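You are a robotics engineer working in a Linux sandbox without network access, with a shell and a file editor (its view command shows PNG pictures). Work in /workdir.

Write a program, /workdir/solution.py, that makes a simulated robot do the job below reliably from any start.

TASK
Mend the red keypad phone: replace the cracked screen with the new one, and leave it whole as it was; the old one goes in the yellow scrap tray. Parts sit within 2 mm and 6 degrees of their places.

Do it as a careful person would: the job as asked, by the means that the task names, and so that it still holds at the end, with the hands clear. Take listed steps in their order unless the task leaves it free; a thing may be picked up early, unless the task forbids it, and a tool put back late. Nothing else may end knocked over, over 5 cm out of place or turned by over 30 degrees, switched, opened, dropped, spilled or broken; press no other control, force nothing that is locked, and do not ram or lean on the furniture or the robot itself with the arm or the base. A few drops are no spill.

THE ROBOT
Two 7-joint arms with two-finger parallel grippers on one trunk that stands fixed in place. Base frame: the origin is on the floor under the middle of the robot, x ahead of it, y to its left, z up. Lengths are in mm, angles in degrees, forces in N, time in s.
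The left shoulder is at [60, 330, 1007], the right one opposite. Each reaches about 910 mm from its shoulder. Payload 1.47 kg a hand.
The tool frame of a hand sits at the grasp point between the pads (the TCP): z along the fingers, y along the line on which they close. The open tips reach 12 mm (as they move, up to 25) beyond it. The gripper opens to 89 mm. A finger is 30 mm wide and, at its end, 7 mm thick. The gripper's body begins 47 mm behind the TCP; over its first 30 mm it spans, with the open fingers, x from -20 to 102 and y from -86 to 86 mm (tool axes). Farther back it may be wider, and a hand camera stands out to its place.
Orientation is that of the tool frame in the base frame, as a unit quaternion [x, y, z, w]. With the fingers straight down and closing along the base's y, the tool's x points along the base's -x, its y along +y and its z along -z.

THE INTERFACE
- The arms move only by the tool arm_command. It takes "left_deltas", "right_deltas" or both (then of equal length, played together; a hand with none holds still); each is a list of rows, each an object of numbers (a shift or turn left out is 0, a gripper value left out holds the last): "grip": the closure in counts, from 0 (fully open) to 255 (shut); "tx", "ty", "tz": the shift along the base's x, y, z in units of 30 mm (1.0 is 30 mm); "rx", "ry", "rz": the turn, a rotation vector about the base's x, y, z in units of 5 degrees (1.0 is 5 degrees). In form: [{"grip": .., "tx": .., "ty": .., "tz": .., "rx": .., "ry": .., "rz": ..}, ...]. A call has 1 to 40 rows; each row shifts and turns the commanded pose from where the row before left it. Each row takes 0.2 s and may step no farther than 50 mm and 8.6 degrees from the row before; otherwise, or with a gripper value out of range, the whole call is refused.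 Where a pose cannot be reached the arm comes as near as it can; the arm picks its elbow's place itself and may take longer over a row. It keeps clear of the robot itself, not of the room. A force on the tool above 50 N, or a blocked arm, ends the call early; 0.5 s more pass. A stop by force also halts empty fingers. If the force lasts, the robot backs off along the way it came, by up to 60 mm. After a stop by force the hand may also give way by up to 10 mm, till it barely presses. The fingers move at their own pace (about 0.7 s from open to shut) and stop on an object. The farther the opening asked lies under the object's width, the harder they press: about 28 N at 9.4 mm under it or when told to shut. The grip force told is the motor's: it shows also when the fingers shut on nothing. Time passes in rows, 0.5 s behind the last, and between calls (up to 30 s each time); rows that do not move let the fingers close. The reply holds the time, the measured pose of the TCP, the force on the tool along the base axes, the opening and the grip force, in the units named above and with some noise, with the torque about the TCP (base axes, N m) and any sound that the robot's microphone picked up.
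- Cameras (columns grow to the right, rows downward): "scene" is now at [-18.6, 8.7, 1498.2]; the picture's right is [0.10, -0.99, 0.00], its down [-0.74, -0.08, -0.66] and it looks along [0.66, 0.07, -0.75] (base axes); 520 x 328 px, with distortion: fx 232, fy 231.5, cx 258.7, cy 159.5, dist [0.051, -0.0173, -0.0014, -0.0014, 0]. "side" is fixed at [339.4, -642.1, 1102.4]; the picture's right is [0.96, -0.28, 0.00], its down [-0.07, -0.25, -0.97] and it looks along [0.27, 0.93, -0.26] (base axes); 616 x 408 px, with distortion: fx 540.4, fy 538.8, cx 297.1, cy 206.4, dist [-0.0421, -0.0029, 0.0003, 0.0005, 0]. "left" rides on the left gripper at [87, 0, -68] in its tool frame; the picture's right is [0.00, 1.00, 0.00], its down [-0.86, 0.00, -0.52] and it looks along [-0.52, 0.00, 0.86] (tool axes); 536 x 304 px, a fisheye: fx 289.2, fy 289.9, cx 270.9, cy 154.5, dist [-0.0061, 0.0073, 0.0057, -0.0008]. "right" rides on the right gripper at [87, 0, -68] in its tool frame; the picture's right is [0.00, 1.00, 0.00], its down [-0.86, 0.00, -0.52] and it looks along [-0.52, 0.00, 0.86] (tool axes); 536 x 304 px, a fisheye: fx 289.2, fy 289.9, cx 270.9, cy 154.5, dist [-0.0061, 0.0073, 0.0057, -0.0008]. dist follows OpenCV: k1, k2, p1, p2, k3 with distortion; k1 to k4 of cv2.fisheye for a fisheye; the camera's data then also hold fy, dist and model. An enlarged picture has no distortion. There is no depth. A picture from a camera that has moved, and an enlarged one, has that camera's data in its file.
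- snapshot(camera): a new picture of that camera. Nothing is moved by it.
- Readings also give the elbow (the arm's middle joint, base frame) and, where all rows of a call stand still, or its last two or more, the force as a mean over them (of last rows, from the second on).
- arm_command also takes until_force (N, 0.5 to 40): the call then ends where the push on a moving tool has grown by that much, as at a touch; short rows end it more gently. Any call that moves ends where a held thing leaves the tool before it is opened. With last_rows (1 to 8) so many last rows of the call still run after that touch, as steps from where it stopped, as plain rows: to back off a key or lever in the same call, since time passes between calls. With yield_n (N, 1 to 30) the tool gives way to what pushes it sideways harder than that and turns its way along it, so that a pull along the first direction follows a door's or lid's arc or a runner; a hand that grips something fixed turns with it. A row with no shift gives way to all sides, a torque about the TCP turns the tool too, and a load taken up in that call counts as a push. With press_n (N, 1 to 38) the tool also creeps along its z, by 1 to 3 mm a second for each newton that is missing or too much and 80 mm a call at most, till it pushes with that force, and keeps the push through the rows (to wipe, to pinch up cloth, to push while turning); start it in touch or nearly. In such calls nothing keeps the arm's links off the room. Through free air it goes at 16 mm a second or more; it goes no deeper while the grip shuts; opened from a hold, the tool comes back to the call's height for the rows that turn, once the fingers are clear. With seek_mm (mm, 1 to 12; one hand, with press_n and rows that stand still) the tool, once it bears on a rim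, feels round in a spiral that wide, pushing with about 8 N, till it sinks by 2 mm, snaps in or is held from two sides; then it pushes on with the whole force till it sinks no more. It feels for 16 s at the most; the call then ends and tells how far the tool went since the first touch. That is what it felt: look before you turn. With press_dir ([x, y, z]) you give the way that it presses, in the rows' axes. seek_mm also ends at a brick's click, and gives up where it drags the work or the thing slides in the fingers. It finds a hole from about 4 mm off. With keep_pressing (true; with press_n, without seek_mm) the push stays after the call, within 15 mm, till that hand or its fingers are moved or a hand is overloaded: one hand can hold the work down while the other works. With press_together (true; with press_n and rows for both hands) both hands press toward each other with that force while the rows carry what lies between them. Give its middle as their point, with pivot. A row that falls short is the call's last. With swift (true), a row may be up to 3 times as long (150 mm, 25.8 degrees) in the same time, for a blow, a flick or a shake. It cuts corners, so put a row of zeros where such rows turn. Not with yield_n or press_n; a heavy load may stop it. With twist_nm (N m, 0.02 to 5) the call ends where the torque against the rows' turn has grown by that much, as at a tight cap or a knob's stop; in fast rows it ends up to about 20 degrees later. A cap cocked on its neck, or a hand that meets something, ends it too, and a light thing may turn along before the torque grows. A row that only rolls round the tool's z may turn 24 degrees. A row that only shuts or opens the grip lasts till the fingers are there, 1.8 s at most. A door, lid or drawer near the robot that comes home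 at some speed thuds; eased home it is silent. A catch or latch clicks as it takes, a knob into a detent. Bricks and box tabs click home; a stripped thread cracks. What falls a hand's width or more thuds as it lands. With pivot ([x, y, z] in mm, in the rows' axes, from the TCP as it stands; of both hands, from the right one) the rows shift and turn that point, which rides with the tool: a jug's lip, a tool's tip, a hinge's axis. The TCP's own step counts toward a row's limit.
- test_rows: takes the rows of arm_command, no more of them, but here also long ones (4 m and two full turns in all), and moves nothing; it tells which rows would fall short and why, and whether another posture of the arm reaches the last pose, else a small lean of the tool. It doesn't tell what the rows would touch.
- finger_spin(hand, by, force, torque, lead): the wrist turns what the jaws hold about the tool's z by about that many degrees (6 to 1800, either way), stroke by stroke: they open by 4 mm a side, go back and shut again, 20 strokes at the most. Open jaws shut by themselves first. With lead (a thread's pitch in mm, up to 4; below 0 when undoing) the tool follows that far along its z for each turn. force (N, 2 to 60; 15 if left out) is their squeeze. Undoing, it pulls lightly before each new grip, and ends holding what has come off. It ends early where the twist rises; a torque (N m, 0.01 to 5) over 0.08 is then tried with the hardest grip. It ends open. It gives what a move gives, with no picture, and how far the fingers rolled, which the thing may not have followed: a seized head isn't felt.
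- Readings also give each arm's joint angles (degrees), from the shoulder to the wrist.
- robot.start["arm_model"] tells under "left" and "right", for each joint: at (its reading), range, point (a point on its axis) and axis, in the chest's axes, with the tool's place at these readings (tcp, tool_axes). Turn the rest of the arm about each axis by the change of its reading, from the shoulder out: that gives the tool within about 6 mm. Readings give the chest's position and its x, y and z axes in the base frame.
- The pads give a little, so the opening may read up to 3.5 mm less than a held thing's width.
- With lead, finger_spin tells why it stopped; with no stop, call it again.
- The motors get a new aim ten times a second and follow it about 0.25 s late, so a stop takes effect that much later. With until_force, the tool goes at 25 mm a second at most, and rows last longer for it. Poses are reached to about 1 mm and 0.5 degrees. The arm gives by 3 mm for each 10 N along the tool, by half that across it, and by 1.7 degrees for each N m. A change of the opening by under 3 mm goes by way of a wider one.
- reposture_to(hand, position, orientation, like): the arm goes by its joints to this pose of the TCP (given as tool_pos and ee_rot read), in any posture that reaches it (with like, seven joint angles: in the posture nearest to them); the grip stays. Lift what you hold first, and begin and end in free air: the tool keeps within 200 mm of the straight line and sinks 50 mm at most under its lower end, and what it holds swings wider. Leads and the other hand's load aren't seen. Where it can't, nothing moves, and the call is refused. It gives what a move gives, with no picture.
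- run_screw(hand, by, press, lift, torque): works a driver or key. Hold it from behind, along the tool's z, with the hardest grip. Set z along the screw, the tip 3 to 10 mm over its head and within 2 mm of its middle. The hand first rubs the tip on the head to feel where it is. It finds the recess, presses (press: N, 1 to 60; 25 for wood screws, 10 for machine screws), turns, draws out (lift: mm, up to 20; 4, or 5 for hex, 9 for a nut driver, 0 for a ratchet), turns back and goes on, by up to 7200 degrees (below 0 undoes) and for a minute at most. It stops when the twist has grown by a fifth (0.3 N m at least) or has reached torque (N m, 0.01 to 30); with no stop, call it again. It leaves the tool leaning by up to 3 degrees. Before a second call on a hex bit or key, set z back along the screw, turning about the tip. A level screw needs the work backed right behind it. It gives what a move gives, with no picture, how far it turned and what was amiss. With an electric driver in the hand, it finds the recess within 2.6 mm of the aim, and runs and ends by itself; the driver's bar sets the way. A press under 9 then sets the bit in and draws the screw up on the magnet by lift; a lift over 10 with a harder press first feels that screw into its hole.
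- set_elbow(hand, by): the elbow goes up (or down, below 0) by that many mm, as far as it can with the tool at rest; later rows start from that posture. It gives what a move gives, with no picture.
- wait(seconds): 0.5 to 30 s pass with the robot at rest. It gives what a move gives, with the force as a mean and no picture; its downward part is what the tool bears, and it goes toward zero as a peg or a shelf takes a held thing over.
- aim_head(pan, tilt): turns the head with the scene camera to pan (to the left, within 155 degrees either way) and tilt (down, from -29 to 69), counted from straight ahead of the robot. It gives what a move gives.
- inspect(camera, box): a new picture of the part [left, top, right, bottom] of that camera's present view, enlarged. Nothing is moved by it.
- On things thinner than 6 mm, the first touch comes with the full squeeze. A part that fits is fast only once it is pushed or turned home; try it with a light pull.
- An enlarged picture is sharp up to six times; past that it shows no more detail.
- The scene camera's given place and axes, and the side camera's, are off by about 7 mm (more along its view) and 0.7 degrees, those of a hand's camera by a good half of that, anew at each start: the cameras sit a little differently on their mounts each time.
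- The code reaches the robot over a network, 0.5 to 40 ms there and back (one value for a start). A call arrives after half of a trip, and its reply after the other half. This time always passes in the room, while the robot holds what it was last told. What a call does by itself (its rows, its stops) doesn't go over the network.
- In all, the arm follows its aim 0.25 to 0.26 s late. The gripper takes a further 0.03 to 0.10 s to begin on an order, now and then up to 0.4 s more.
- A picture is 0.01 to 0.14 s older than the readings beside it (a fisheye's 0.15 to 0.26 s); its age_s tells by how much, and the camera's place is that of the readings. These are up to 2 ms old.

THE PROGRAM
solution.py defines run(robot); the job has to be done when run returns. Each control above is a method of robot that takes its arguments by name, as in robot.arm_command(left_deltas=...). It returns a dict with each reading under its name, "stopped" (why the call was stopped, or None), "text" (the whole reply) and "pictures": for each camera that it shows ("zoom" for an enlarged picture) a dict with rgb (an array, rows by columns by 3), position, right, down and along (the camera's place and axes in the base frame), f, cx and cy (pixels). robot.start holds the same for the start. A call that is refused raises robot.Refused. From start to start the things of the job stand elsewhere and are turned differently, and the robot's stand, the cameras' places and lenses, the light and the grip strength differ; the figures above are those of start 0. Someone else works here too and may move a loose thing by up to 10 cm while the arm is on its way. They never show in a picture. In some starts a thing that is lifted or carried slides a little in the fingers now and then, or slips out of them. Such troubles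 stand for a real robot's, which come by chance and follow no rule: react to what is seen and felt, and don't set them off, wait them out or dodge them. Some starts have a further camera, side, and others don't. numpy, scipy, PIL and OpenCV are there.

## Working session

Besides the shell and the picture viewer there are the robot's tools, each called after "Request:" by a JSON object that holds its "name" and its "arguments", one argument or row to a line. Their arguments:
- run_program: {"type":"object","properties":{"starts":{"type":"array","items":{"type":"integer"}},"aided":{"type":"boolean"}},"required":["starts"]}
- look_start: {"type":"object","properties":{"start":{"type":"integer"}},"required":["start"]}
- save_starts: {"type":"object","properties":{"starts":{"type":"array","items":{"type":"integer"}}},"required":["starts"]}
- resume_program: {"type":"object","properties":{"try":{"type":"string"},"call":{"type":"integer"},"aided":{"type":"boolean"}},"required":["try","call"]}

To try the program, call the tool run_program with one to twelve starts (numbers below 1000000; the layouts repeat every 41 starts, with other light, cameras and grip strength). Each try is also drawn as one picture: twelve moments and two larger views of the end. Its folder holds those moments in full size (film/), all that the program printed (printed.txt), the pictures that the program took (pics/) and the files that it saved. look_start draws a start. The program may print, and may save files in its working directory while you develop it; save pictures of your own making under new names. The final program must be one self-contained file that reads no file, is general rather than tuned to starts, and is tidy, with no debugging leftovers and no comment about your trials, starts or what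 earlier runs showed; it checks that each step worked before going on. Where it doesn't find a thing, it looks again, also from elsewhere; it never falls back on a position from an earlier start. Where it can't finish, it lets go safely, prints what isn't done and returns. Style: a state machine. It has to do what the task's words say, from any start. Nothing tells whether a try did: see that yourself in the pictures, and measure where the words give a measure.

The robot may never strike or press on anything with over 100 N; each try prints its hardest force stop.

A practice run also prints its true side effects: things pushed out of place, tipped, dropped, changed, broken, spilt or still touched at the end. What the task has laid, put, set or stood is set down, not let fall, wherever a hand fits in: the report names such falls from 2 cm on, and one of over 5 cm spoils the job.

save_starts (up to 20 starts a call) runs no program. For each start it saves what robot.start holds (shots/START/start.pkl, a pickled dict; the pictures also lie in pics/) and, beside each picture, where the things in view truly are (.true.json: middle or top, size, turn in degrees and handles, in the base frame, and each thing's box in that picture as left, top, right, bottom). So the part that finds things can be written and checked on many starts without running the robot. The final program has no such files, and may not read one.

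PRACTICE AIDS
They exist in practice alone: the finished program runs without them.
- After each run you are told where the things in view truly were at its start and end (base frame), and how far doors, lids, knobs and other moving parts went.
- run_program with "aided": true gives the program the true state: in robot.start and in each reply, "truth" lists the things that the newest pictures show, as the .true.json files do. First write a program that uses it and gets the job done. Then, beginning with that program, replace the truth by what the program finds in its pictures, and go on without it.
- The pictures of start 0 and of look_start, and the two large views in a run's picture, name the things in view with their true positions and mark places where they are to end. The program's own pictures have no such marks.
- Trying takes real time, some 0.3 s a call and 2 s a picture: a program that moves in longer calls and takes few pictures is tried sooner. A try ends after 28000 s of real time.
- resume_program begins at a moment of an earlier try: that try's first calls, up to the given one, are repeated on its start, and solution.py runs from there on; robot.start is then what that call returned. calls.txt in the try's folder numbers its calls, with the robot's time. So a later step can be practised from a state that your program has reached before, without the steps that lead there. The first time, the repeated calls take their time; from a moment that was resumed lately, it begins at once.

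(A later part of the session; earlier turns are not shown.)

Request:
{"name": "run_program", "arguments": {
  "starts": [859139,229508,442151,764899,586667,851278,780504,627405,824731,72345,585498,529262],
  "aided": false
}}

```text
start 859139: the program ran to its end; ended at 555 s after 537 calls; force stops 0; side effects: none; picture: runs/041_start859139/film.png
truly, at the start (base frame, mm): new screen middle [442.0, 144.0, 742.0], turned -78.0 degrees; red front shell middle [600.0, 160.0, 760.0], turned -90.0 degrees; red battery cover middle [600.0, 160.0, 768.0], turned -90.0 degrees; yellow scrap tray top [576.0, 10.0, 744.0], turned -168.0 degrees; second left small parts cabinet drawer middle [704.0, -230.0, 953.0], slid to 0.0 (shut 0.0, open 125.0); top left small parts cabinet drawer middle [704.0, -230.0, 1026.0], slid to 0.0 (shut 0.0, open 125.0); third left small parts cabinet drawer middle [704.0, -230.0, 880.0], slid to 0.0 (shut 0.0, open 125.0); kitchen scale middle [500.0, -250.0, 787.0], turned -90.0 degrees; yellow scrap tray middle [576.0, 10.0, 752.0], turned -168.0 degrees; bottom left small parts cabinet drawer middle [704.0, -230.0, 807.0], slid to 0.0 (shut 0.0, open 125.0); second second small parts cabinet drawer middle [801.0, -230.0, 953.0], slid to 0.0 (shut 0.0, open 125.0); top second small parts cabinet drawer middle [801.0, -230.0, 1026.0], slid to 0.0 (shut 0.0, open 125.0); kitchen scale tare button middle [414.0, -305.0, 797.0], slid to -0.0 (shut 0.0, open 2.0); third second small parts cabinet drawer middle [801.0, -230.0, 880.0], slid to 0.0 (shut 0.0, open 125.0); bottom second small parts cabinet drawer middle [801.0, -230.0, 807.0], slid to 0.0 (shut 0.0, open 125.0); second third small parts cabinet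 drawer middle [898.0, -230.0, 953.0], slid to 0.0 (shut 0.0, open 125.0)
truly, at the end (base frame, mm): new screen middle [623.0, 160.0, 759.0], turned -90.0 degrees; red front shell middle [600.0, 160.0, 760.0], turned -90.0 degrees; red battery cover middle [600.0, 160.0, 768.0], turned -90.0 degrees; cracked screen middle [578.0, 11.0, 746.0], turned -90.0 degrees; yellow scrap tray top [576.0, 10.0, 744.0], turned -168.0 degrees; kitchen scale tare button middle [414.0, -305.0, 797.0], slid to -0.0 (shut 0.0, open 2.0); phone leaflet middle [837.0, 246.0, 873.0], turned -88.0 degrees; yellow scrap tray middle [576.0, 10.0, 752.0], turned -168.0 degrees; kitchen scale middle [500.0, -250.0, 787.0], turned -90.0 degrees; top left small parts cabinet drawer middle [704.0, -230.0, 1026.0], slid to 0.0 (shut 0.0, open 125.0); second left small parts cabinet drawer middle [704.0, -230.0, 953.0], slid to 0.0 (shut 0.0, open 125.0); third left small parts cabinet drawer middle [704.0, -230.0, 880.0], slid to 0.0 (shut 0.0, open 125.0); top second small parts cabinet drawer middle [801.0, -230.0, 1026.0], slid to 0.0 (shut 0.0, open 125.0); bottom left small parts cabinet drawer middle [704.0, -230.0, 807.0], slid to 0.0 (shut 0.0, open 125.0); second second small parts cabinet drawer middle [801.0, -230.0, 953.0], slid to 0.0 (shut 0.0, open 125.0)
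truly, parts that move: second left small parts cabinet drawer slides from 0 (shut) to 125 (open) mm: 0 at the start, 0 to 0 on the way, 0 at the end; top left small parts cabinet drawer slides from 0 (shut) to 125 (open) mm: 0 at the start, 0 to 0 on the way, 0 at the end; third left small parts cabinet drawer slides from 0 (shut) to 125 (open) mm: 0 at the start, 0 to 0 on the way, 0 at the end; bottom left small parts cabinet drawer slides from 0 (shut) to 125 (open) mm: 0 at the start, 0 to 0 on the way, 0 at the end; second second small parts cabinet drawer slides from 0 (shut) to 125 (open) mm: 0 at the start, 0 to 0 on the way, 0 at the end; top second small parts cabinet drawer slides from 0 (shut) to 125 (open) mm: 0 at the start, 0 to 0 on the way, 0 at the end; kitchen scale tare button slides from 0 (shut) to 2 (open) mm: -0 at the start, -0 to -0 on the way, -0 at the end; third second small parts cabinet drawer slides from 0 (shut) to 125 (open) mm: 0 at the start, 0 to 0 on the way, 0 at the end
phone found at [600.1 160.  739.7]
cover: on the bench
battery: on the bench
inner frame: on the bench
board: on the bench
cracked screen: in the tray
new screen: in the phone
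board: in the phone
inner frame: did not go home
inner frame: in the phone
battery: in the phone
cover: in the phone
cracked screen: in the tray
the phone is mended

start 229508: the program ran to its end; ended at 554 s after 548 calls; force stops 0; side effects: none; picture: runs/041_start229508/film.png
truly, at the start (base frame, mm): new screen middle [386.0, 221.0, 742.0], turned -69.0 degrees; red front shell middle [550.0, 210.0, 760.0], turned -90.0 degrees; red battery cover middle [550.0, 210.0, 768.0], turned -90.0 degrees; yellow scrap tray top [524.0, 55.0, 744.0], turned 104.0 degrees; yellow scrap tray middle [524.0, 55.0, 752.0], turned 104.0 degrees; kitchen scale middle [450.0, -200.0, 787.0], turned -90.0 degrees; kitchen scale tare button middle [364.0, -255.0, 797.0], slid to -0.0 (shut 0.0, open 2.0); phone leaflet middle [798.0, 234.0, 873.0], turned -74.0 degrees; top left drawer middle [425.0, -266.0, 649.0], slid to 0.0 (shut 0.0, open 280.0)
truly, at the end (base frame, mm): new screen middle [573.0, 209.0, 759.0], turned -90.0 degrees; red front shell middle [550.0, 210.0, 760.0], turned -90.0 degrees; red battery cover middle [550.0, 210.0, 768.0], turned -90.0 degrees; cracked screen middle [526.0, 57.0, 746.0], turned -90.0 degrees; yellow scrap tray top [524.0, 55.0, 744.0], turned 104.0 degrees; kitchen scale tare button middle [364.0, -255.0, 797.0], slid to -0.0 (shut 0.0, open 2.0); phone leaflet middle [798.0, 234.0, 873.0], turned -74.0 degrees; top left small parts cabinet drawer middle [654.0, -180.0, 1026.0], slid to 0.0 (shut 0.0, open 125.0); kitchen scale middle [450.0, -200.0, 787.0], turned -90.0 degrees; second left small parts cabinet drawer middle [654.0, -180.0, 953.0], slid to 0.0 (shut 0.0, open 125.0); yellow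 scrap tray middle [524.0, 55.0, 752.0], turned 104.0 degrees; third left small parts cabinet drawer middle [654.0, -180.0, 880.0], slid to 0.0 (shut 0.0, open 125.0); second second small parts cabinet drawer middle [751.0, -180.0, 953.0], slid to 0.0 (shut 0.0, open 125.0); bottom left small parts cabinet drawer middle [654.0, -180.0, 807.0], slid to 0.0 (shut 0.0, open 125.0); black pen middle [427.0, -638.0, 784.0], turned -17.0 degrees
truly, parts that move: kitchen scale tare button slides from 0 (shut) to 2 (open) mm: -0 at the start, -0 to -0 on the way, -0 at the end; top left drawer slides from 0 (shut) to 280 (open) mm: 0 at the start, 0 to 0 on the way, 0 at the end; lower left drawer slides from 0 (shut) to 280 (open) mm: 0 at the start, 0 to 0 on the way, 0 at the end; top left small parts cabinet drawer slides from 0 (shut) to 125 (open) mm: 0 at the start, 0 to 0 on the way, 0 at the end; second left small parts cabinet drawer slides from 0 (shut) to 125 (open) mm: 0 at the start, 0 to 0 on the way, 0 at the end; third left small parts cabinet drawer slides from 0 (shut) to 125 (open) mm: 0 at the start, 0 to 0 on the way, 0 at the end; second second small parts cabinet drawer slides from 0 (shut) to 125 (open) mm: 0 at the start, 0 to 0 on the way, 0 at the end; bottom left small parts cabinet drawer slides from 0 (shut) to 125 (open) mm: 0 at the start, 0 to 0 on the way, 0 at the end
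phone found at [550.  209.9 739.7]
cover: on the bench
battery: on the bench
inner frame: on the bench
board: on the bench
cracked screen: in the tray
new screen: in the phone
board: in the phone
inner frame: in the phone
battery: in the phone
cover: did not go home
cover: in the phone
cracked screen: in the tray
the phone is mended

start 442151: the program ran to its end; ended at 697 s after 659 calls; force stops 0; side effects: none; picture: runs/041_start442151/film.png
truly, at the start (base frame, mm): new screen middle [535.0, -20.0, 748.0], turned -91.0 degrees; red front shell middle [700.0, 160.0, 760.0], turned -90.0 degrees; red battery cover middle [700.0, 160.0, 768.0], turned -90.0 degrees; yellow scrap tray top [720.0, -5.0, 744.0], turned -90.0 degrees; kitchen scale tare button middle [514.0, -305.0, 797.0], slid to -0.0 (shut 0.0, open 2.0); kitchen scale middle [600.0, -250.0, 787.0], turned -90.0 degrees
truly, at the end (base frame, mm): new screen middle [722.0, 160.0, 759.0], turned -90.0 degrees; red front shell middle [700.0, 160.0, 760.0], turned -90.0 degrees; red battery cover middle [700.0, 160.0, 768.0], turned -90.0 degrees; cracked screen middle [719.0, -4.0, 746.0], turned -90.0 degrees; yellow scrap tray top [720.0, -5.0, 744.0], turned -90.0 degrees; phone leaflet middle [899.0, 262.0, 873.0], turned -91.0 degrees; kitchen scale tare button middle [514.0, -305.0, 797.0], slid to -0.0 (shut 0.0, open 2.0); yellow scrap tray middle [720.0, -5.0, 752.0], turned -90.0 degrees; kitchen scale middle [600.0, -250.0, 787.0], turned -90.0 degrees; second left small parts cabinet drawer middle [804.0, -230.0, 953.0], slid to 0.0 (shut 0.0, open 125.0); third left small parts cabinet drawer middle [804.0, -230.0, 880.0], slid to 0.0 (shut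 0.0, open 125.0); second second small parts cabinet drawer middle [901.0, -230.0, 953.0], slid to 0.0 (shut 0.0, open 125.0)
truly, parts that move: kitchen scale tare button slides from 0 (shut) to 2 (open) mm: -0 at the start, -0 to -0 on the way, -0 at the end; top left drawer slides from 0 (shut) to 280 (open) mm: 0 at the start, 0 to 0 on the way, 0 at the end; lower left drawer slides from 0 (shut) to 280 (open) mm: 0 at the start, 0 to 0 on the way, 0 at the end; second left small parts cabinet drawer slides from 0 (shut) to 125 (open) mm: 0 at the start, 0 to 0 on the way, 0 at the end; third left small parts cabinet drawer slides from 0 (shut) to 125 (open) mm: 0 at the start, 0 to 0 on the way, 0 at the end; second second small parts cabinet drawer slides from 0 (shut) to 125 (open) mm: 0 at the start, 0 to 0 on the way, 0 at the end
phone found at [700.1 160.  740.2]
cover: on the bench
battery: on the bench
inner frame: on the bench
board: on the bench
cracked screen: in the tray
new screen: in the phone
board: slipped out of the fingers
board: no room for the fingers
board: no room for the fingers
board: dragging it into the open
board: in the phone
inner frame: not seen where it was
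inner frame: in the phone
battery: in the phone
cover: in the phone
cracked screen: in the tray
the phone is mended

start 764899: the program ran to its end; ended at 543 s after 510 calls; force stops 0; side effects: none; picture: runs/041_start764899/film.png
truly, at the start (base frame, mm): new screen middle [561.0, 122.0, 751.0], turned -97.0 degrees; red front shell middle [700.0, 260.0, 760.0], turned -90.0 degrees; red battery cover middle [700.0, 260.0, 768.0], turned -90.0 degrees; yellow scrap tray top [699.0, 103.0, 744.0], turned -173.0 degrees; kitchen scale tare button middle [514.0, -205.0, 797.0], slid to -0.0 (shut 0.0, open 2.0); kitchen scale middle [600.0, -150.0, 787.0], turned -90.0 degrees; yellow scrap tray middle [699.0, 103.0, 752.0], turned -173.0 degrees
truly, at the end (base frame, mm): new screen middle [723.0, 259.0, 759.0], turned -90.0 degrees; red front shell middle [700.0, 260.0, 760.0], turned -90.0 degrees; red battery cover middle [700.0, 260.0, 768.0], turned -90.0 degrees; cracked screen middle [699.0, 104.0, 746.0], turned -90.0 degrees; yellow scrap tray top [699.0, 103.0, 744.0], turned -173.0 degrees; phone leaflet middle [949.0, 321.0, 873.0], turned -104.0 degrees; yellow scrap tray middle [699.0, 103.0, 752.0], turned -173.0 degrees; kitchen scale tare button middle [514.0, -205.0, 797.0], slid to -0.0 (shut 0.0, open 2.0); second left small parts cabinet drawer middle [804.0, -130.0, 953.0], slid to 0.0 (shut 0.0, open 125.0); kitchen scale middle [600.0, -150.0, 787.0], turned -90.0 degrees; third left small parts cabinet drawer middle [804.0, -130.0, 880.0], slid to 0.0 (shut 0.0, open 125.0); second second small parts cabinet drawer middle [901.0, -130.0, 953.0], slid to 0.0 (shut 0.0, open 125.0); rose gold phone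 middle [516.0, -615.0, 783.0], turned -17.0 degrees
truly, parts that move: kitchen scale tare button slides from 0 (shut) to 2 (open) mm: -0 at the start, -0 to -0 on the way, -0 at the end; top left drawer slides from 0 (shut) to 280 (open) mm: 0 at the start, 0 to 0 on the way, 0 at the end; lower left drawer slides from 0 (shut) to 280 (open) mm: 0 at the start, 0 to 0 on the way, 0 at the end; second left small parts cabinet drawer slides from 0 (shut) to 125 (open) mm: 0 at the start, 0 to 0 on the way, 0 at the end; third left small parts cabinet drawer slides from 0 (shut) to 125 (open) mm: 0 at the start, 0 to 0 on the way, 0 at the end; second second small parts cabinet drawer slides from 0 (shut) to 125 (open) mm: 0 at the start, 0 to 0 on the way, 0 at the end
phone found at [700.  259.8 739.9]
cover: on the bench
battery: on the bench
inner frame: on the bench
board: on the bench
cracked screen: in the tray
new screen: in the phone
board: not seen where it was
board: in the phone
inner frame: in the phone
battery: in the phone
cover: in the phone
cracked screen: in the tray
the phone is mended

start 586667: the program ran to its end; ended at 561 s after 554 calls; force stops 0; side effects: none; picture: runs/041_start586667/film.png
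truly, at the start (base frame, mm): new screen middle [472.0, 255.0, 742.0], turned -57.0 degrees; red front shell middle [600.0, 260.0, 760.0], turned -90.0 degrees; red battery cover middle [600.0, 260.0, 768.0], turned -90.0 degrees; yellow scrap tray top [583.0, 111.0, 744.0], turned 61.0 degrees; kitchen scale middle [500.0, -150.0, 787.0], turned -90.0 degrees; kitchen scale tare button middle [414.0, -205.0, 797.0], slid to -0.0 (shut 0.0, open 2.0); yellow scrap tray middle [583.0, 111.0, 752.0], turned 61.0 degrees; phone leaflet middle [829.0, 269.0, 873.0], turned -104.0 degrees; top left drawer middle [475.0, -216.0, 649.0], slid to 0.0 (shut 0.0, open 280.0)
truly, at the end (base frame, mm): new screen middle [623.0, 260.0, 759.0], turned -90.0 degrees; red front shell middle [600.0, 260.0, 760.0], turned -90.0 degrees; red battery cover middle [600.0, 260.0, 768.0], turned -90.0 degrees; cracked screen middle [583.0, 114.0, 746.0], turned -90.0 degrees; yellow scrap tray top [583.0, 111.0, 744.0], turned 61.0 degrees; phone leaflet middle [829.0, 269.0, 873.0], turned -104.0 degrees; kitchen scale tare button middle [414.0, -205.0, 797.0], slid to -0.0 (shut 0.0, open 2.0); yellow scrap tray middle [583.0, 111.0, 752.0], turned 61.0 degrees; kitchen scale middle [500.0, -150.0, 787.0], turned -90.0 degrees; second left small parts cabinet drawer middle [704.0, -130.0, 953.0], slid to 0.0 (shut 0.0, open 125.0); black pen middle [477.0, -588.0, 784.0], turned -17.0 degrees; rose gold phone middle [416.0, -615.0, 783.0], turned -17.0 degrees; third left small parts cabinet drawer middle [704.0, -130.0, 880.0], slid to 0.0 (shut 0.0, open 125.0); dark green phone middle [420.0, -633.0, 790.0], turned -25.0 degrees
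truly, parts that move: kitchen scale tare button slides from 0 (shut) to 2 (open) mm: -0 at the start, -0 to -0 on the way, -0 at the end; top left drawer slides from 0 (shut) to 280 (open) mm: 0 at the start, 0 to 0 on the way, 0 at the end; lower left drawer slides from 0 (shut) to 280 (open) mm: 0 at the start, 0 to 0 on the way, 0 at the end; second left small parts cabinet drawer slides from 0 (shut) to 125 (open) mm: 0 at the start, 0 to 0 on the way, 0 at the end; third left small parts cabinet drawer slides from 0 (shut) to 125 (open) mm: 0 at the start, 0 to 0 on the way, 0 at the end
phone found at [600.1 260.2 740.2]
cover: on the bench
battery: on the bench
inner frame: on the bench
board: on the bench
cracked screen: in the tray
new screen: in the phone
board: did not go home
board: in the phone
inner frame: in the phone
battery: did not go home
battery: in the phone
cover: did not go home
cover: in the phone
cracked screen: in the tray
the phone is mended

start 851278: the program ran to its end; ended at 555 s after 540 calls; force stops 0; side effects: none; picture: runs/041_start851278/film.png
truly, at the start (base frame, mm): new screen middle [431.0, 229.0, 742.0], turned -87.0 degrees; red front shell middle [600.0, 260.0, 760.0], turned -90.0 degrees; red battery cover middle [600.0, 260.0, 768.0], turned -90.0 degrees; yellow scrap tray top [580.0, 128.0, 744.0], turned 119.0 degrees; top left small parts cabinet drawer middle [704.0, -130.0, 1026.0], slid to 0.0 (shut 0.0, open 125.0); second left small parts cabinet drawer middle [704.0, -130.0, 953.0], slid to 0.0 (shut 0.0, open 125.0); third left small parts cabinet drawer middle [704.0, -130.0, 880.0], slid to 0.0 (shut 0.0, open 125.0); kitchen scale middle [500.0, -150.0, 787.0], turned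 -90.0 degrees; bottom left small parts cabinet drawer middle [704.0, -130.0, 807.0], slid to 0.0 (shut 0.0, open 125.0); yellow scrap tray middle [580.0, 128.0, 752.0], turned 119.0 degrees; top second small parts cabinet drawer middle [801.0, -130.0, 1026.0], slid to 0.0 (shut 0.0, open 125.0); second second small parts cabinet drawer middle [801.0, -130.0, 953.0], slid to 0.0 (shut 0.0, open 125.0); third second small parts cabinet drawer middle [801.0, -130.0, 880.0], slid to 0.0 (shut 0.0, open 125.0); kitchen scale tare button middle [414.0, -205.0, 797.0], slid to -0.0 (shut 0.0, open 2.0); bottom second small parts cabinet drawer middle [801.0, -130.0, 807.0], slid to 0.0 (shut 0.0, open 125.0); top third small parts cabinet drawer middle [898.0, -130.0, 1026.0], slid to 0.0 (shut 0.0, open 125.0)
truly, at the end (base frame, mm): new screen middle [623.0, 260.0, 759.0], turned -90.0 degrees; red front shell middle [600.0, 260.0, 760.0], turned -90.0 degrees; red battery cover middle [600.0, 260.0, 768.0], turned -90.0 degrees; cracked screen middle [582.0, 129.0, 746.0], turned -90.0 degrees; yellow scrap tray top [580.0, 128.0, 744.0], turned 119.0 degrees; kitchen scale tare button middle [414.0, -205.0, 797.0], slid to -0.0 (shut 0.0, open 2.0); phone leaflet middle [856.0, 314.0, 873.0], turned -74.0 degrees; yellow scrap tray middle [580.0, 128.0, 752.0], turned 119.0 degrees; kitchen scale middle [500.0, -150.0, 787.0], turned -90.0 degrees; top left small parts cabinet drawer middle [704.0, -130.0, 1026.0], slid to 0.0 (shut 0.0, open 125.0); second left small parts cabinet drawer middle [704.0, -130.0, 953.0], slid to 0.0 (shut 0.0, open 125.0); black pen middle [477.0, -588.0, 784.0], turned -17.0 degrees; rose gold phone middle [416.0, -615.0, 783.0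], turned -17.0 degrees; dark green phone middle [420.0, -633.0, 790.0], turned -25.0 degrees; third left small parts cabinet drawer middle [704.0, -130.0, 880.0], slid to 0.0 (shut 0.0, open 125.0); top second small parts cabinet drawer middle [801.0, -130.0, 1026.0], slid to 0.0 (shut 0.0, open 125.0)
truly, parts that move: top left small parts cabinet drawer slides from 0 (shut) to 125 (open) mm: 0 at the start, 0 to 0 on the way, 0 at the end; second left small parts cabinet drawer slides from 0 (shut) to 125 (open) mm: 0 at the start, 0 to 0 on the way, 0 at the end; third left small parts cabinet drawer slides from 0 (shut) to 125 (open) mm: 0 at the start, 0 to 0 on the way, 0 at the end; bottom left small parts cabinet drawer slides from 0 (shut) to 125 (open) mm: 0 at the start, 0 to 0 on the way, 0 at the end; top second small parts cabinet drawer slides from 0 (shut) to 125 (open) mm: 0 at the start, 0 to 0 on the way, 0 at the end; second second small parts cabinet drawer slides from 0 (shut) to 125 (open) mm: 0 at the start, 0 to 0 on the way, 0 at the end; third second small parts cabinet drawer slides from 0 (shut) to 125 (open) mm: 0 at the start, 0 to 0 on the way, 0 at the end; kitchen scale tare button slides from 0 (shut) to 2 (open) mm: -0 at the start, -0 to -0 on the way, -0 at the end
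phone found at [599.9 260.  740.3]
cover: on the bench
battery: on the bench
inner frame: on the bench
board: on the bench
cracked screen: in the tray
new screen: in the phone
board: in the phone
inner frame: in the phone
battery: in the phone
cover: in the phone
cracked screen: in the tray
the phone is mended

start 780504: the program ran to its end; ended at 560 s after 537 calls; force stops 0; side effects: none; picture: runs/041_start780504/film.png
truly, at the start (base frame, mm): new screen middle [541.0, 154.0, 742.0], turned -117.0 degrees; red front shell middle [700.0, 210.0, 760.0], turned -90.0 degrees; red battery cover middle [700.0, 210.0, 768.0], turned -90.0 degrees; yellow scrap tray top [735.0, 89.0, 744.0], turned 93.0 degrees; kitchen scale middle [600.0, -200.0, 787.0], turned -90.0 degrees; kitchen scale tare button middle [514.0, -255.0, 797.0], slid to -0.0 (shut 0.0, open 2.0); yellow scrap tray middle [735.0, 89.0, 752.0], turned 93.0 degrees
truly, at the end (base frame, mm): new screen middle [722.0, 209.0, 759.0], turned -90.0 degrees; red front shell middle [700.0, 210.0, 760.0], turned -90.0 degrees; red battery cover middle [700.0, 210.0, 768.0], turned -90.0 degrees; cracked screen middle [735.0, 91.0, 746.0], turned -90.0 degrees; yellow scrap tray top [735.0, 89.0, 744.0], turned 93.0 degrees; phone leaflet middle [943.0, 240.0, 873.0], turned -89.0 degrees; yellow scrap tray middle [735.0, 89.0, 752.0], turned 93.0 degrees; kitchen scale tare button middle [514.0, -255.0, 797.0], slid to -0.0 (shut 0.0, open 2.0); kitchen scale middle [600.0, -200.0, 787.0], turned -90.0 degrees; third left small parts cabinet drawer middle [805.0, -180.0, 880.0], slid to 0.0 (shut 0.0, open 125.0)
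truly, parts that move: kitchen scale tare button slides from 0 (shut) to 2 (open) mm: -0 at the start, -0 to -0 on the way, -0 at the end; top left drawer slides from 0 (shut) to 280 (open) mm: 0 at the start, 0 to 0 on the way, 0 at the end; third left small parts cabinet drawer slides from 0 (shut) to 125 (open) mm: 0 at the start, 0 to 0 on the way, 0 at the end
phone found at [700.  209.9 740.1]
cover: on the bench
battery: on the bench
inner frame: on the bench
board: on the bench
cracked screen: in the tray
new screen: in the phone
board: in the phone
inner frame: slipped out of the fingers
inner frame: in the phone
battery: in the phone
cover: in the phone
cracked screen: in the tray
the phone is mended

start 627405: the program ran to its end; ended at 574 s after 545 calls; force stops 0; side effects: none; picture: runs/041_start627405/film.png
truly, at the start (base frame, mm): new screen middle [498.0, 111.0, 742.0], turned -65.0 degrees; red front shell middle [650.0, 160.0, 760.0], turned -90.0 degrees; red battery cover middle [650.0, 160.0, 768.0], turned -90.0 degrees; yellow scrap tray top [632.0, 19.0, 744.0], turned -152.0 degrees; kitchen scale tare button middle [464.0, -305.0, 797.0], slid to -0.0 (shut 0.0, open 2.0); kitchen scale middle [550.0, -250.0, 787.0], turned -90.0 degrees; yellow scrap tray middle [632.0, 19.0, 752.0], turned -152.0 degrees
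truly, at the end (base frame, mm): new screen middle [672.0, 159.0, 759.0], turned -90.0 degrees; red front shell middle [650.0, 160.0, 760.0], turned -90.0 degrees; red battery cover middle [650.0, 160.0, 768.0], turned -90.0 degrees; cracked screen middle [632.0, 21.0, 746.0], turned -90.0 degrees; yellow scrap tray top [632.0, 19.0, 744.0], turned -152.0 degrees; kitchen scale tare button middle [464.0, -305.0, 797.0], slid to -0.0 (shut 0.0, open 2.0); yellow scrap tray middle [632.0, 19.0, 752.0], turned -152.0 degrees; phone leaflet middle [936.0, 120.0, 873.0], turned -91.0 degrees; kitchen scale middle [550.0, -250.0, 787.0], turned -90.0 degrees; second left small parts cabinet drawer middle [755.0, -230.0, 953.0], slid to 0.0 (shut 0.0, open 125.0); third left small parts cabinet drawer middle [755.0, -230.0, 880.0], slid to 0.0 (shut 0.0, open 125.0); second second small parts cabinet drawer middle [852.0, -230.0, 953.0], slid to 0.0 (shut 0.0, open 125.0)
truly, parts that move: kitchen scale tare button slides from 0 (shut) to 2 (open) mm: -0 at the start, -0 to -0 on the way, -0 at the end; top left drawer slides from 0 (shut) to 280 (open) mm: 0 at the start, 0 to 0 on the way, 0 at the end; lower left drawer slides from 0 (shut) to 280 (open) mm: 0 at the start, 0 to 0 on the way, 0 at the end; second left small parts cabinet drawer slides from 0 (shut) to 125 (open) mm: 0 at the start, 0 to 0 on the way, 0 at the end; third left small parts cabinet drawer slides from 0 (shut) to 125 (open) mm: 0 at the start, 0 to 0 on the way, 0 at the end; second second small parts cabinet drawer slides from 0 (shut) to 125 (open) mm: 0 at the start, 0 to 0 on the way, 0 at the end
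phone found at [649.9 160.1 740. ]
cover: on the bench
battery: on the bench
inner frame: on the bench
board: on the bench
cracked screen: in the tray
new screen: in the phone
board: in the phone
inner frame: in the phone
battery: in the phone
cover: not seen where it was
cover: did not go home
cover: in the phone
cracked screen: in the tray
the phone is mended

start 824731: the program ran to its end; ended at 534 s after 514 calls; force stops 0; side effects: none; picture: runs/041_start824731/film.png
truly, at the start (base frame, mm): new screen middle [503.0, 33.0, 751.0], turned -122.0 degrees; red front shell middle [650.0, 160.0, 760.0], turned -90.0 degrees; red battery cover middle [650.0, 160.0, 768.0], turned -90.0 degrees; yellow scrap tray top [656.0, 42.0, 744.0], turned 83.0 degrees; kitchen scale tare button middle [464.0, -305.0, 797.0], slid to -0.0 (shut 0.0, open 2.0); kitchen scale middle [550.0, -250.0, 787.0], turned -90.0 degrees
truly, at the end (base frame, mm): new screen middle [673.0, 160.0, 759.0], turned -90.0 degrees; red front shell middle [650.0, 160.0, 760.0], turned -90.0 degrees; red battery cover middle [650.0, 160.0, 768.0], turned -90.0 degrees; cracked screen middle [657.0, 45.0, 746.0], turned -90.0 degrees; yellow scrap tray top [656.0, 42.0, 744.0], turned 84.0 degrees; phone leaflet middle [867.0, 216.0, 873.0], turned -87.0 degrees; kitchen scale tare button middle [464.0, -305.0, 797.0], slid to -0.0 (shut 0.0, open 2.0); yellow scrap tray middle [656.0, 42.0, 752.0], turned 84.0 degrees; kitchen scale middle [550.0, -250.0, 787.0], turned -90.0 degrees; top left small parts cabinet drawer middle [754.0, -230.0, 1026.0], slid to 0.0 (shut 0.0, open 125.0); second left small parts cabinet drawer middle [754.0, -230.0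, 953.0], slid to 0.0 (shut 0.0, open 125.0); top second small parts cabinet drawer middle [851.0, -230.0, 1026.0], slid to 0.0 (shut 0.0, open 125.0); third left small parts cabinet drawer middle [754.0, -230.0, 880.0], slid to 0.0 (shut 0.0, open 125.0); second second small parts cabinet drawer middle [851.0, -230.0, 953.0], slid to 0.0 (shut 0.0, open 125.0)
truly, parts that move: kitchen scale tare button slides from 0 (shut) to 2 (open) mm: -0 at the start, -0 to -0 on the way, -0 at the end; top left drawer slides from 0 (shut) to 280 (open) mm: 0 at the start, 0 to 0 on the way, 0 at the end; lower left drawer slides from 0 (shut) to 280 (open) mm: 0 at the start, 0 to 0 on the way, 0 at the end; top left small parts cabinet drawer slides from 0 (shut) to 125 (open) mm: 0 at the start, 0 to 0 on the way, 0 at the end; second left small parts cabinet drawer slides from 0 (shut) to 125 (open) mm: 0 at the start, 0 to 0 on the way, 0 at the end; top second small parts cabinet drawer slides from 0 (shut) to 125 (open) mm: 0 at the start, 0 to 0 on the way, 0 at the end; third left small parts cabinet drawer slides from 0 (shut) to 125 (open) mm: 0 at the start, 0 to 0 on the way, 0 at the end; second second small parts cabinet drawer slides from 0 (shut) to 125 (open) mm: 0 at the start, 0 to 0 on the way, 0 at the end
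phone found at [650.1 159.9 739.5]
cover: on the bench
battery: on the bench
inner frame: on the bench
board: on the bench
cracked screen: in the tray
new screen: in the phone
board: in the phone
inner frame: in the phone
battery: in the phone
cover: in the phone
cracked screen: in the tray
the phone is mended

start 72345: the program ran to its end; ended at 521 s after 497 calls; force stops 0; side effects: none; picture: runs/041_start72345/film.png
truly, at the start (base frame, mm): new screen middle [475.0, 124.0, 742.0], turned -121.0 degrees; red front shell middle [650.0, 160.0, 760.0], turned -90.0 degrees; red battery cover middle [650.0, 160.0, 768.0], turned -90.0 degrees; yellow scrap tray top [611.0, 2.0, 744.0], turned 98.0 degrees; kitchen scale middle [550.0, -250.0, 787.0], turned -90.0 degrees; yellow scrap tray middle [611.0, 2.0, 752.0], turned 98.0 degrees; kitchen scale tare button middle [464.0, -305.0, 797.0], slid to -0.0 (shut 0.0, open 2.0); top left drawer middle [525.0, -316.0, 649.0], slid to 0.0 (shut 0.0, open 280.0); phone leaflet middle [909.0, 183.0, 873.0], turned -88.0 degrees
truly, at the end (base frame, mm): new screen middle [673.0, 159.0, 759.0], turned -90.0 degrees; red front shell middle [650.0, 160.0, 760.0], turned -90.0 degrees; red battery cover middle [650.0, 160.0, 768.0], turned -90.0 degrees; cracked screen middle [610.0, 5.0, 746.0], turned -90.0 degrees; yellow scrap tray top [611.0, 2.0, 744.0], turned 98.0 degrees; kitchen scale tare button middle [464.0, -305.0, 797.0], slid to -0.0 (shut 0.0, open 2.0); phone leaflet middle [909.0, 183.0, 873.0], turned -88.0 degrees; yellow scrap tray middle [611.0, 2.0, 752.0], turned 98.0 degrees; kitchen scale middle [550.0, -250.0, 787.0], turned -90.0 degrees; second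 left small parts cabinet drawer middle [754.0, -230.0, 953.0], slid to 0.0 (shut 0.0, open 125.0); third left small parts cabinet drawer middle [754.0, -230.0, 880.0], slid to 0.0 (shut 0.0, open 125.0); second second small parts cabinet drawer middle [851.0, -230.0, 953.0], slid to 0.0 (shut 0.0, open 125.0)
truly, parts that move: kitchen scale tare button slides from 0 (shut) to 2 (open) mm: -0 at the start, -0 to -0 on the way, -0 at the end; top left drawer slides from 0 (shut) to 280 (open) mm: 0 at the start, 0 to 0 on the way, 0 at the end; lower left drawer slides from 0 (shut) to 280 (open) mm: 0 at the start, 0 to 0 on the way, 0 at the end; second left small parts cabinet drawer slides from 0 (shut) to 125 (open) mm: 0 at the start, 0 to 0 on the way, 0 at the end; third left small parts cabinet drawer slides from 0 (shut) to 125 (open) mm: 0 at the start, 0 to 0 on the way, 0 at the end; second second small parts cabinet drawer slides from 0 (shut) to 125 (open) mm: 0 at the start, 0 to 0 on the way, 0 at the end
phone found at [650.1 159.8 740.4]
cover: on the bench
battery: on the bench
inner frame: on the bench
board: on the bench
cracked screen: in the tray
new screen: in the phone
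board: in the phone
inner frame: in the phone
battery: in the phone
cover: in the phone
cracked screen: in the tray
the phone is mended

start 585498: the program ran to its end; ended at 563 s after 521 calls; force stops 0; side effects: none; picture: runs/041_start585498/film.png
truly, at the start (base frame, mm): new screen middle [553.0, 102.0, 742.0], turned -64.0 degrees; red front shell middle [700.0, 160.0, 760.0], turned -90.0 degrees; red battery cover middle [700.0, 160.0, 768.0], turned -90.0 degrees; yellow scrap tray top [720.0, -5.0, 744.0], turned -90.0 degrees; kitchen scale tare button middle [514.0, -305.0, 797.0], slid to -0.0 (shut 0.0, open 2.0); kitchen scale middle [600.0, -250.0, 787.0], turned -90.0 degrees
truly, at the end (base frame, mm): new screen middle [722.0, 160.0, 759.0], turned -90.0 degrees; red front shell middle [700.0, 160.0, 760.0], turned -90.0 degrees; red battery cover middle [700.0, 160.0, 768.0], turned -90.0 degrees; cracked screen middle [720.0, -5.0, 746.0], turned -90.0 degrees; yellow scrap tray top [720.0, -5.0, 744.0], turned -90.0 degrees; phone leaflet middle [907.0, 147.0, 873.0], turned -92.0 degrees; kitchen scale tare button middle [514.0, -305.0, 797.0], slid to -0.0 (shut 0.0, open 2.0); yellow scrap tray middle [720.0, -5.0, 752.0], turned -90.0 degrees; kitchen scale middle [600.0, -250.0, 787.0], turned -90.0 degrees; top left small parts cabinet drawer middle [804.0, -230.0, 1026.0], slid to 0.0 (shut 0.0, open 125.0); second left small parts cabinet drawer middle [804.0, -230.0, 953.0], slid to 0.0 (shut 0.0, open 125.0); top second small parts cabinet drawer middle [901.0, -230.0, 1026.0], slid to 0.0 (shut 0.0, open 125.0); third left small parts cabinet drawer middle [804.0, -230.0, 880.0], slid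 to 0.0 (shut 0.0, open 125.0); second second small parts cabinet drawer middle [901.0, -230.0, 953.0], slid to 0.0 (shut 0.0, open 125.0)
truly, parts that move: kitchen scale tare button slides from 0 (shut) to 2 (open) mm: -0 at the start, -0 to -0 on the way, -0 at the end; top left small parts cabinet drawer slides from 0 (shut) to 125 (open) mm: 0 at the start, 0 to 0 on the way, 0 at the end; second left small parts cabinet drawer slides from 0 (shut) to 125 (open) mm: 0 at the start, 0 to 0 on the way, 0 at the end; third left small parts cabinet drawer slides from 0 (shut) to 125 (open) mm: 0 at the start, 0 to 0 on the way, 0 at the end; top second small parts cabinet drawer slides from 0 (shut) to 125 (open) mm: 0 at the start, 0 to 0 on the way, 0 at the end; second second small parts cabinet drawer slides from 0 (shut) to 125 (open) mm: 0 at the start, 0 to 0 on the way, 0 at the end; bottom left small parts cabinet drawer slides from 0 (shut) to 125 (open) mm: 0 at the start, 0 to 0 on the way, 0 at the end; third second small parts cabinet drawer slides from 0 (shut) to 125 (open) mm: 0 at the start, 0 to 0 on the way, 0 at the end
phone found at [700.2 159.8 740. ]
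cover: on the bench
battery: on the bench
inner frame: on the bench
board: on the bench
cracked screen: in the tray
new screen: in the phone
board: in the phone
inner frame: not seen where it was
inner frame: in the phone
battery: in the phone
cover: in the phone
cracked screen: in the tray
the phone is mended

start 529262: the program ran to its end; ended at 521 s after 515 calls; force stops 0; side effects: none; picture: runs/041_start529262/film.png
truly, at the start (base frame, mm): new screen middle [468.0, -46.0, 742.0], turned -60.0 degrees; red front shell middle [550.0, 160.0, 760.0], turned -90.0 degrees; red battery cover middle [550.0, 160.0, 768.0], turned -90.0 degrees; yellow scrap tray top [411.0, 151.0, 744.0], turned -1.0 degrees; kitchen scale middle [450.0, -250.0, 787.0], turned -90.0 degrees; yellow scrap tray middle [411.0, 151.0, 752.0], turned -1.0 degrees; kitchen scale tare button middle [364.0, -305.0, 797.0], slid to -0.0 (shut 0.0, open 2.0); phone leaflet middle [761.0, 233.0, 873.0], turned -90.0 degrees
truly, at the end (base frame, mm): new screen middle [573.0, 160.0, 759.0], turned -90.0 degrees; red front shell middle [550.0, 160.0, 760.0], turned -90.0 degrees; red battery cover middle [550.0, 160.0, 768.0], turned -90.0 degrees; cracked screen middle [415.0, 151.0, 746.0], turned -90.0 degrees; yellow scrap tray top [411.0, 151.0, 744.0], turned -1.0 degrees; phone leaflet middle [761.0, 233.0, 873.0], turned -90.0 degrees; top left small parts cabinet drawer middle [655.0, -230.0, 1026.0], slid to 0.0 (shut 0.0, open 125.0); kitchen scale tare button middle [364.0, -305.0, 797.0], slid to -0.0 (shut 0.0, open 2.0); second left small parts cabinet drawer middle [655.0, -230.0, 953.0], slid to 0.0 (shut 0.0, open 125.0); kitchen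 scale middle [450.0, -250.0, 787.0], turned -90.0 degrees; yellow scrap tray middle [411.0, 151.0, 752.0], turned -1.0 degrees; third left small parts cabinet drawer middle [655.0, -230.0, 880.0], slid to 0.0 (shut 0.0, open 125.0); second second small parts cabinet drawer middle [752.0, -230.0, 953.0], slid to 0.0 (shut 0.0, open 125.0); bottom left small parts cabinet drawer middle [655.0, -230.0, 807.0], slid to 0.0 (shut 0.0, open 125.0); third second small parts cabinet drawer middle [752.0, -230.0, 880.0], slid to 0.0 (shut 0.0, open 125.0)
truly, parts that move: kitchen scale tare button slides from 0 (shut) to 2 (open) mm: -0 at the start, -0 to -0 on the way, -0 at the end; top left drawer slides from 0 (shut) to 280 (open) mm: 0 at the start, 0 to 0 on the way, 0 at the end; lower left drawer slides from 0 (shut) to 280 (open) mm: 0 at the start, 0 to 0 on the way, 0 at the end; top left small parts cabinet drawer slides from 0 (shut) to 125 (open) mm: 0 at the start, 0 to 0 on the way, 0 at the end; second left small parts cabinet drawer slides from 0 (shut) to 125 (open) mm: 0 at the start, 0 to 0 on the way, 0 at the end; third left small parts cabinet drawer slides from 0 (shut) to 125 (open) mm: 0 at the start, 0 to 0 on the way, 0 at the end; second second small parts cabinet drawer slides from 0 (shut) to 125 (open) mm: 0 at the start, 0 to 0 on the way, 0 at the end; bottom left small parts cabinet drawer slides from 0 (shut) to 125 (open) mm: 0 at the start, 0 to 0 on the way, 0 at the end
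phone found at [550.  159.9 740.3]
cover: on the bench
battery: on the bench
inner frame: on the bench
board: on the bench
cracked screen: in the tray
new screen: in the phone
board: in the phone
inner frame: in the phone
battery: in the phone
cover: in the phone
cracked screen: in the tray
the phone is mended
```

```bash
cd /workdir; python3 endpics.py 041_start859139 041_start229508 041_start442151 041_start764899 041_start586667 041_start851278 && cp m.png final_a.png; python3 endpics.py 041_start780504 041_start627405 041_start824731 041_start72345 041_start585498 041_start529262 && cp m.png final_b.png; cmp solution.py runs/041_start859139/solution.py && echo same; cat runs/041_*/printed.txt | grep -v -E "on the bench|in the phone|in the tray|phone found|is mended" | sort | uniq -c; cat where.py
```

```text
same
      1 battery: did not go home
      1 board: did not go home
      1 board: dragging it into the open
      2 board: no room for the fingers
      1 board: not seen where it was
      1 board: slipped out of the fingers
      3 cover: did not go home
      1 cover: not seen where it was
      1 inner frame: did not go home
      2 inner frame: not seen where it was
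      1 inner frame: slipped out of the fingers
import glob,json,sys,numpy as np
from PIL import Image,ImageDraw
d='runs/'+sys.argv[1]; lo,hi=int(sys.argv[2]),int(sys.argv[3]); ims=[]
for f in sorted(glob.glob(d+'/pics/*_zoom.json'),key=lambda f:int(f.split('/')[-1].split('_')[0])):
    n=int(f.split('/')[-1].split('_')[0])
    if not lo<=n<=hi: continue
    j=json.load(open(f)); p=np.array(j['position']); im=Image.open(f[:-5]+'.png')
    ray=np.array(j['along'])+np.array(j['right'])*(im.width/2-j['cx'])/j['f']+np.array(j['down'])*(im.height/2-j['cy'])/j['f']
    hit=p+ray*(755-p[2])/ray[2]
    print(n,np.round(hit[:2]).astype(int),int(p[2]),end=' | '); ims.append((n,im))
if len(sys.argv)>4:
    S=int(sys.argv[4]); c=1500//S
    M=Image.new('RGB',(c*S,S*((len(ims)+c-1)//c)))
    for k,(n,im) in enumerate(ims):
        im.thumbnail((S,S)); M.paste(im,(S*(k%c),S*(k//c))); ImageDraw.Draw(M).text((S*(k%c)+3,S*(k//c)+3),str(n),fill=(255,0,255))
    M.save('m.png')
```

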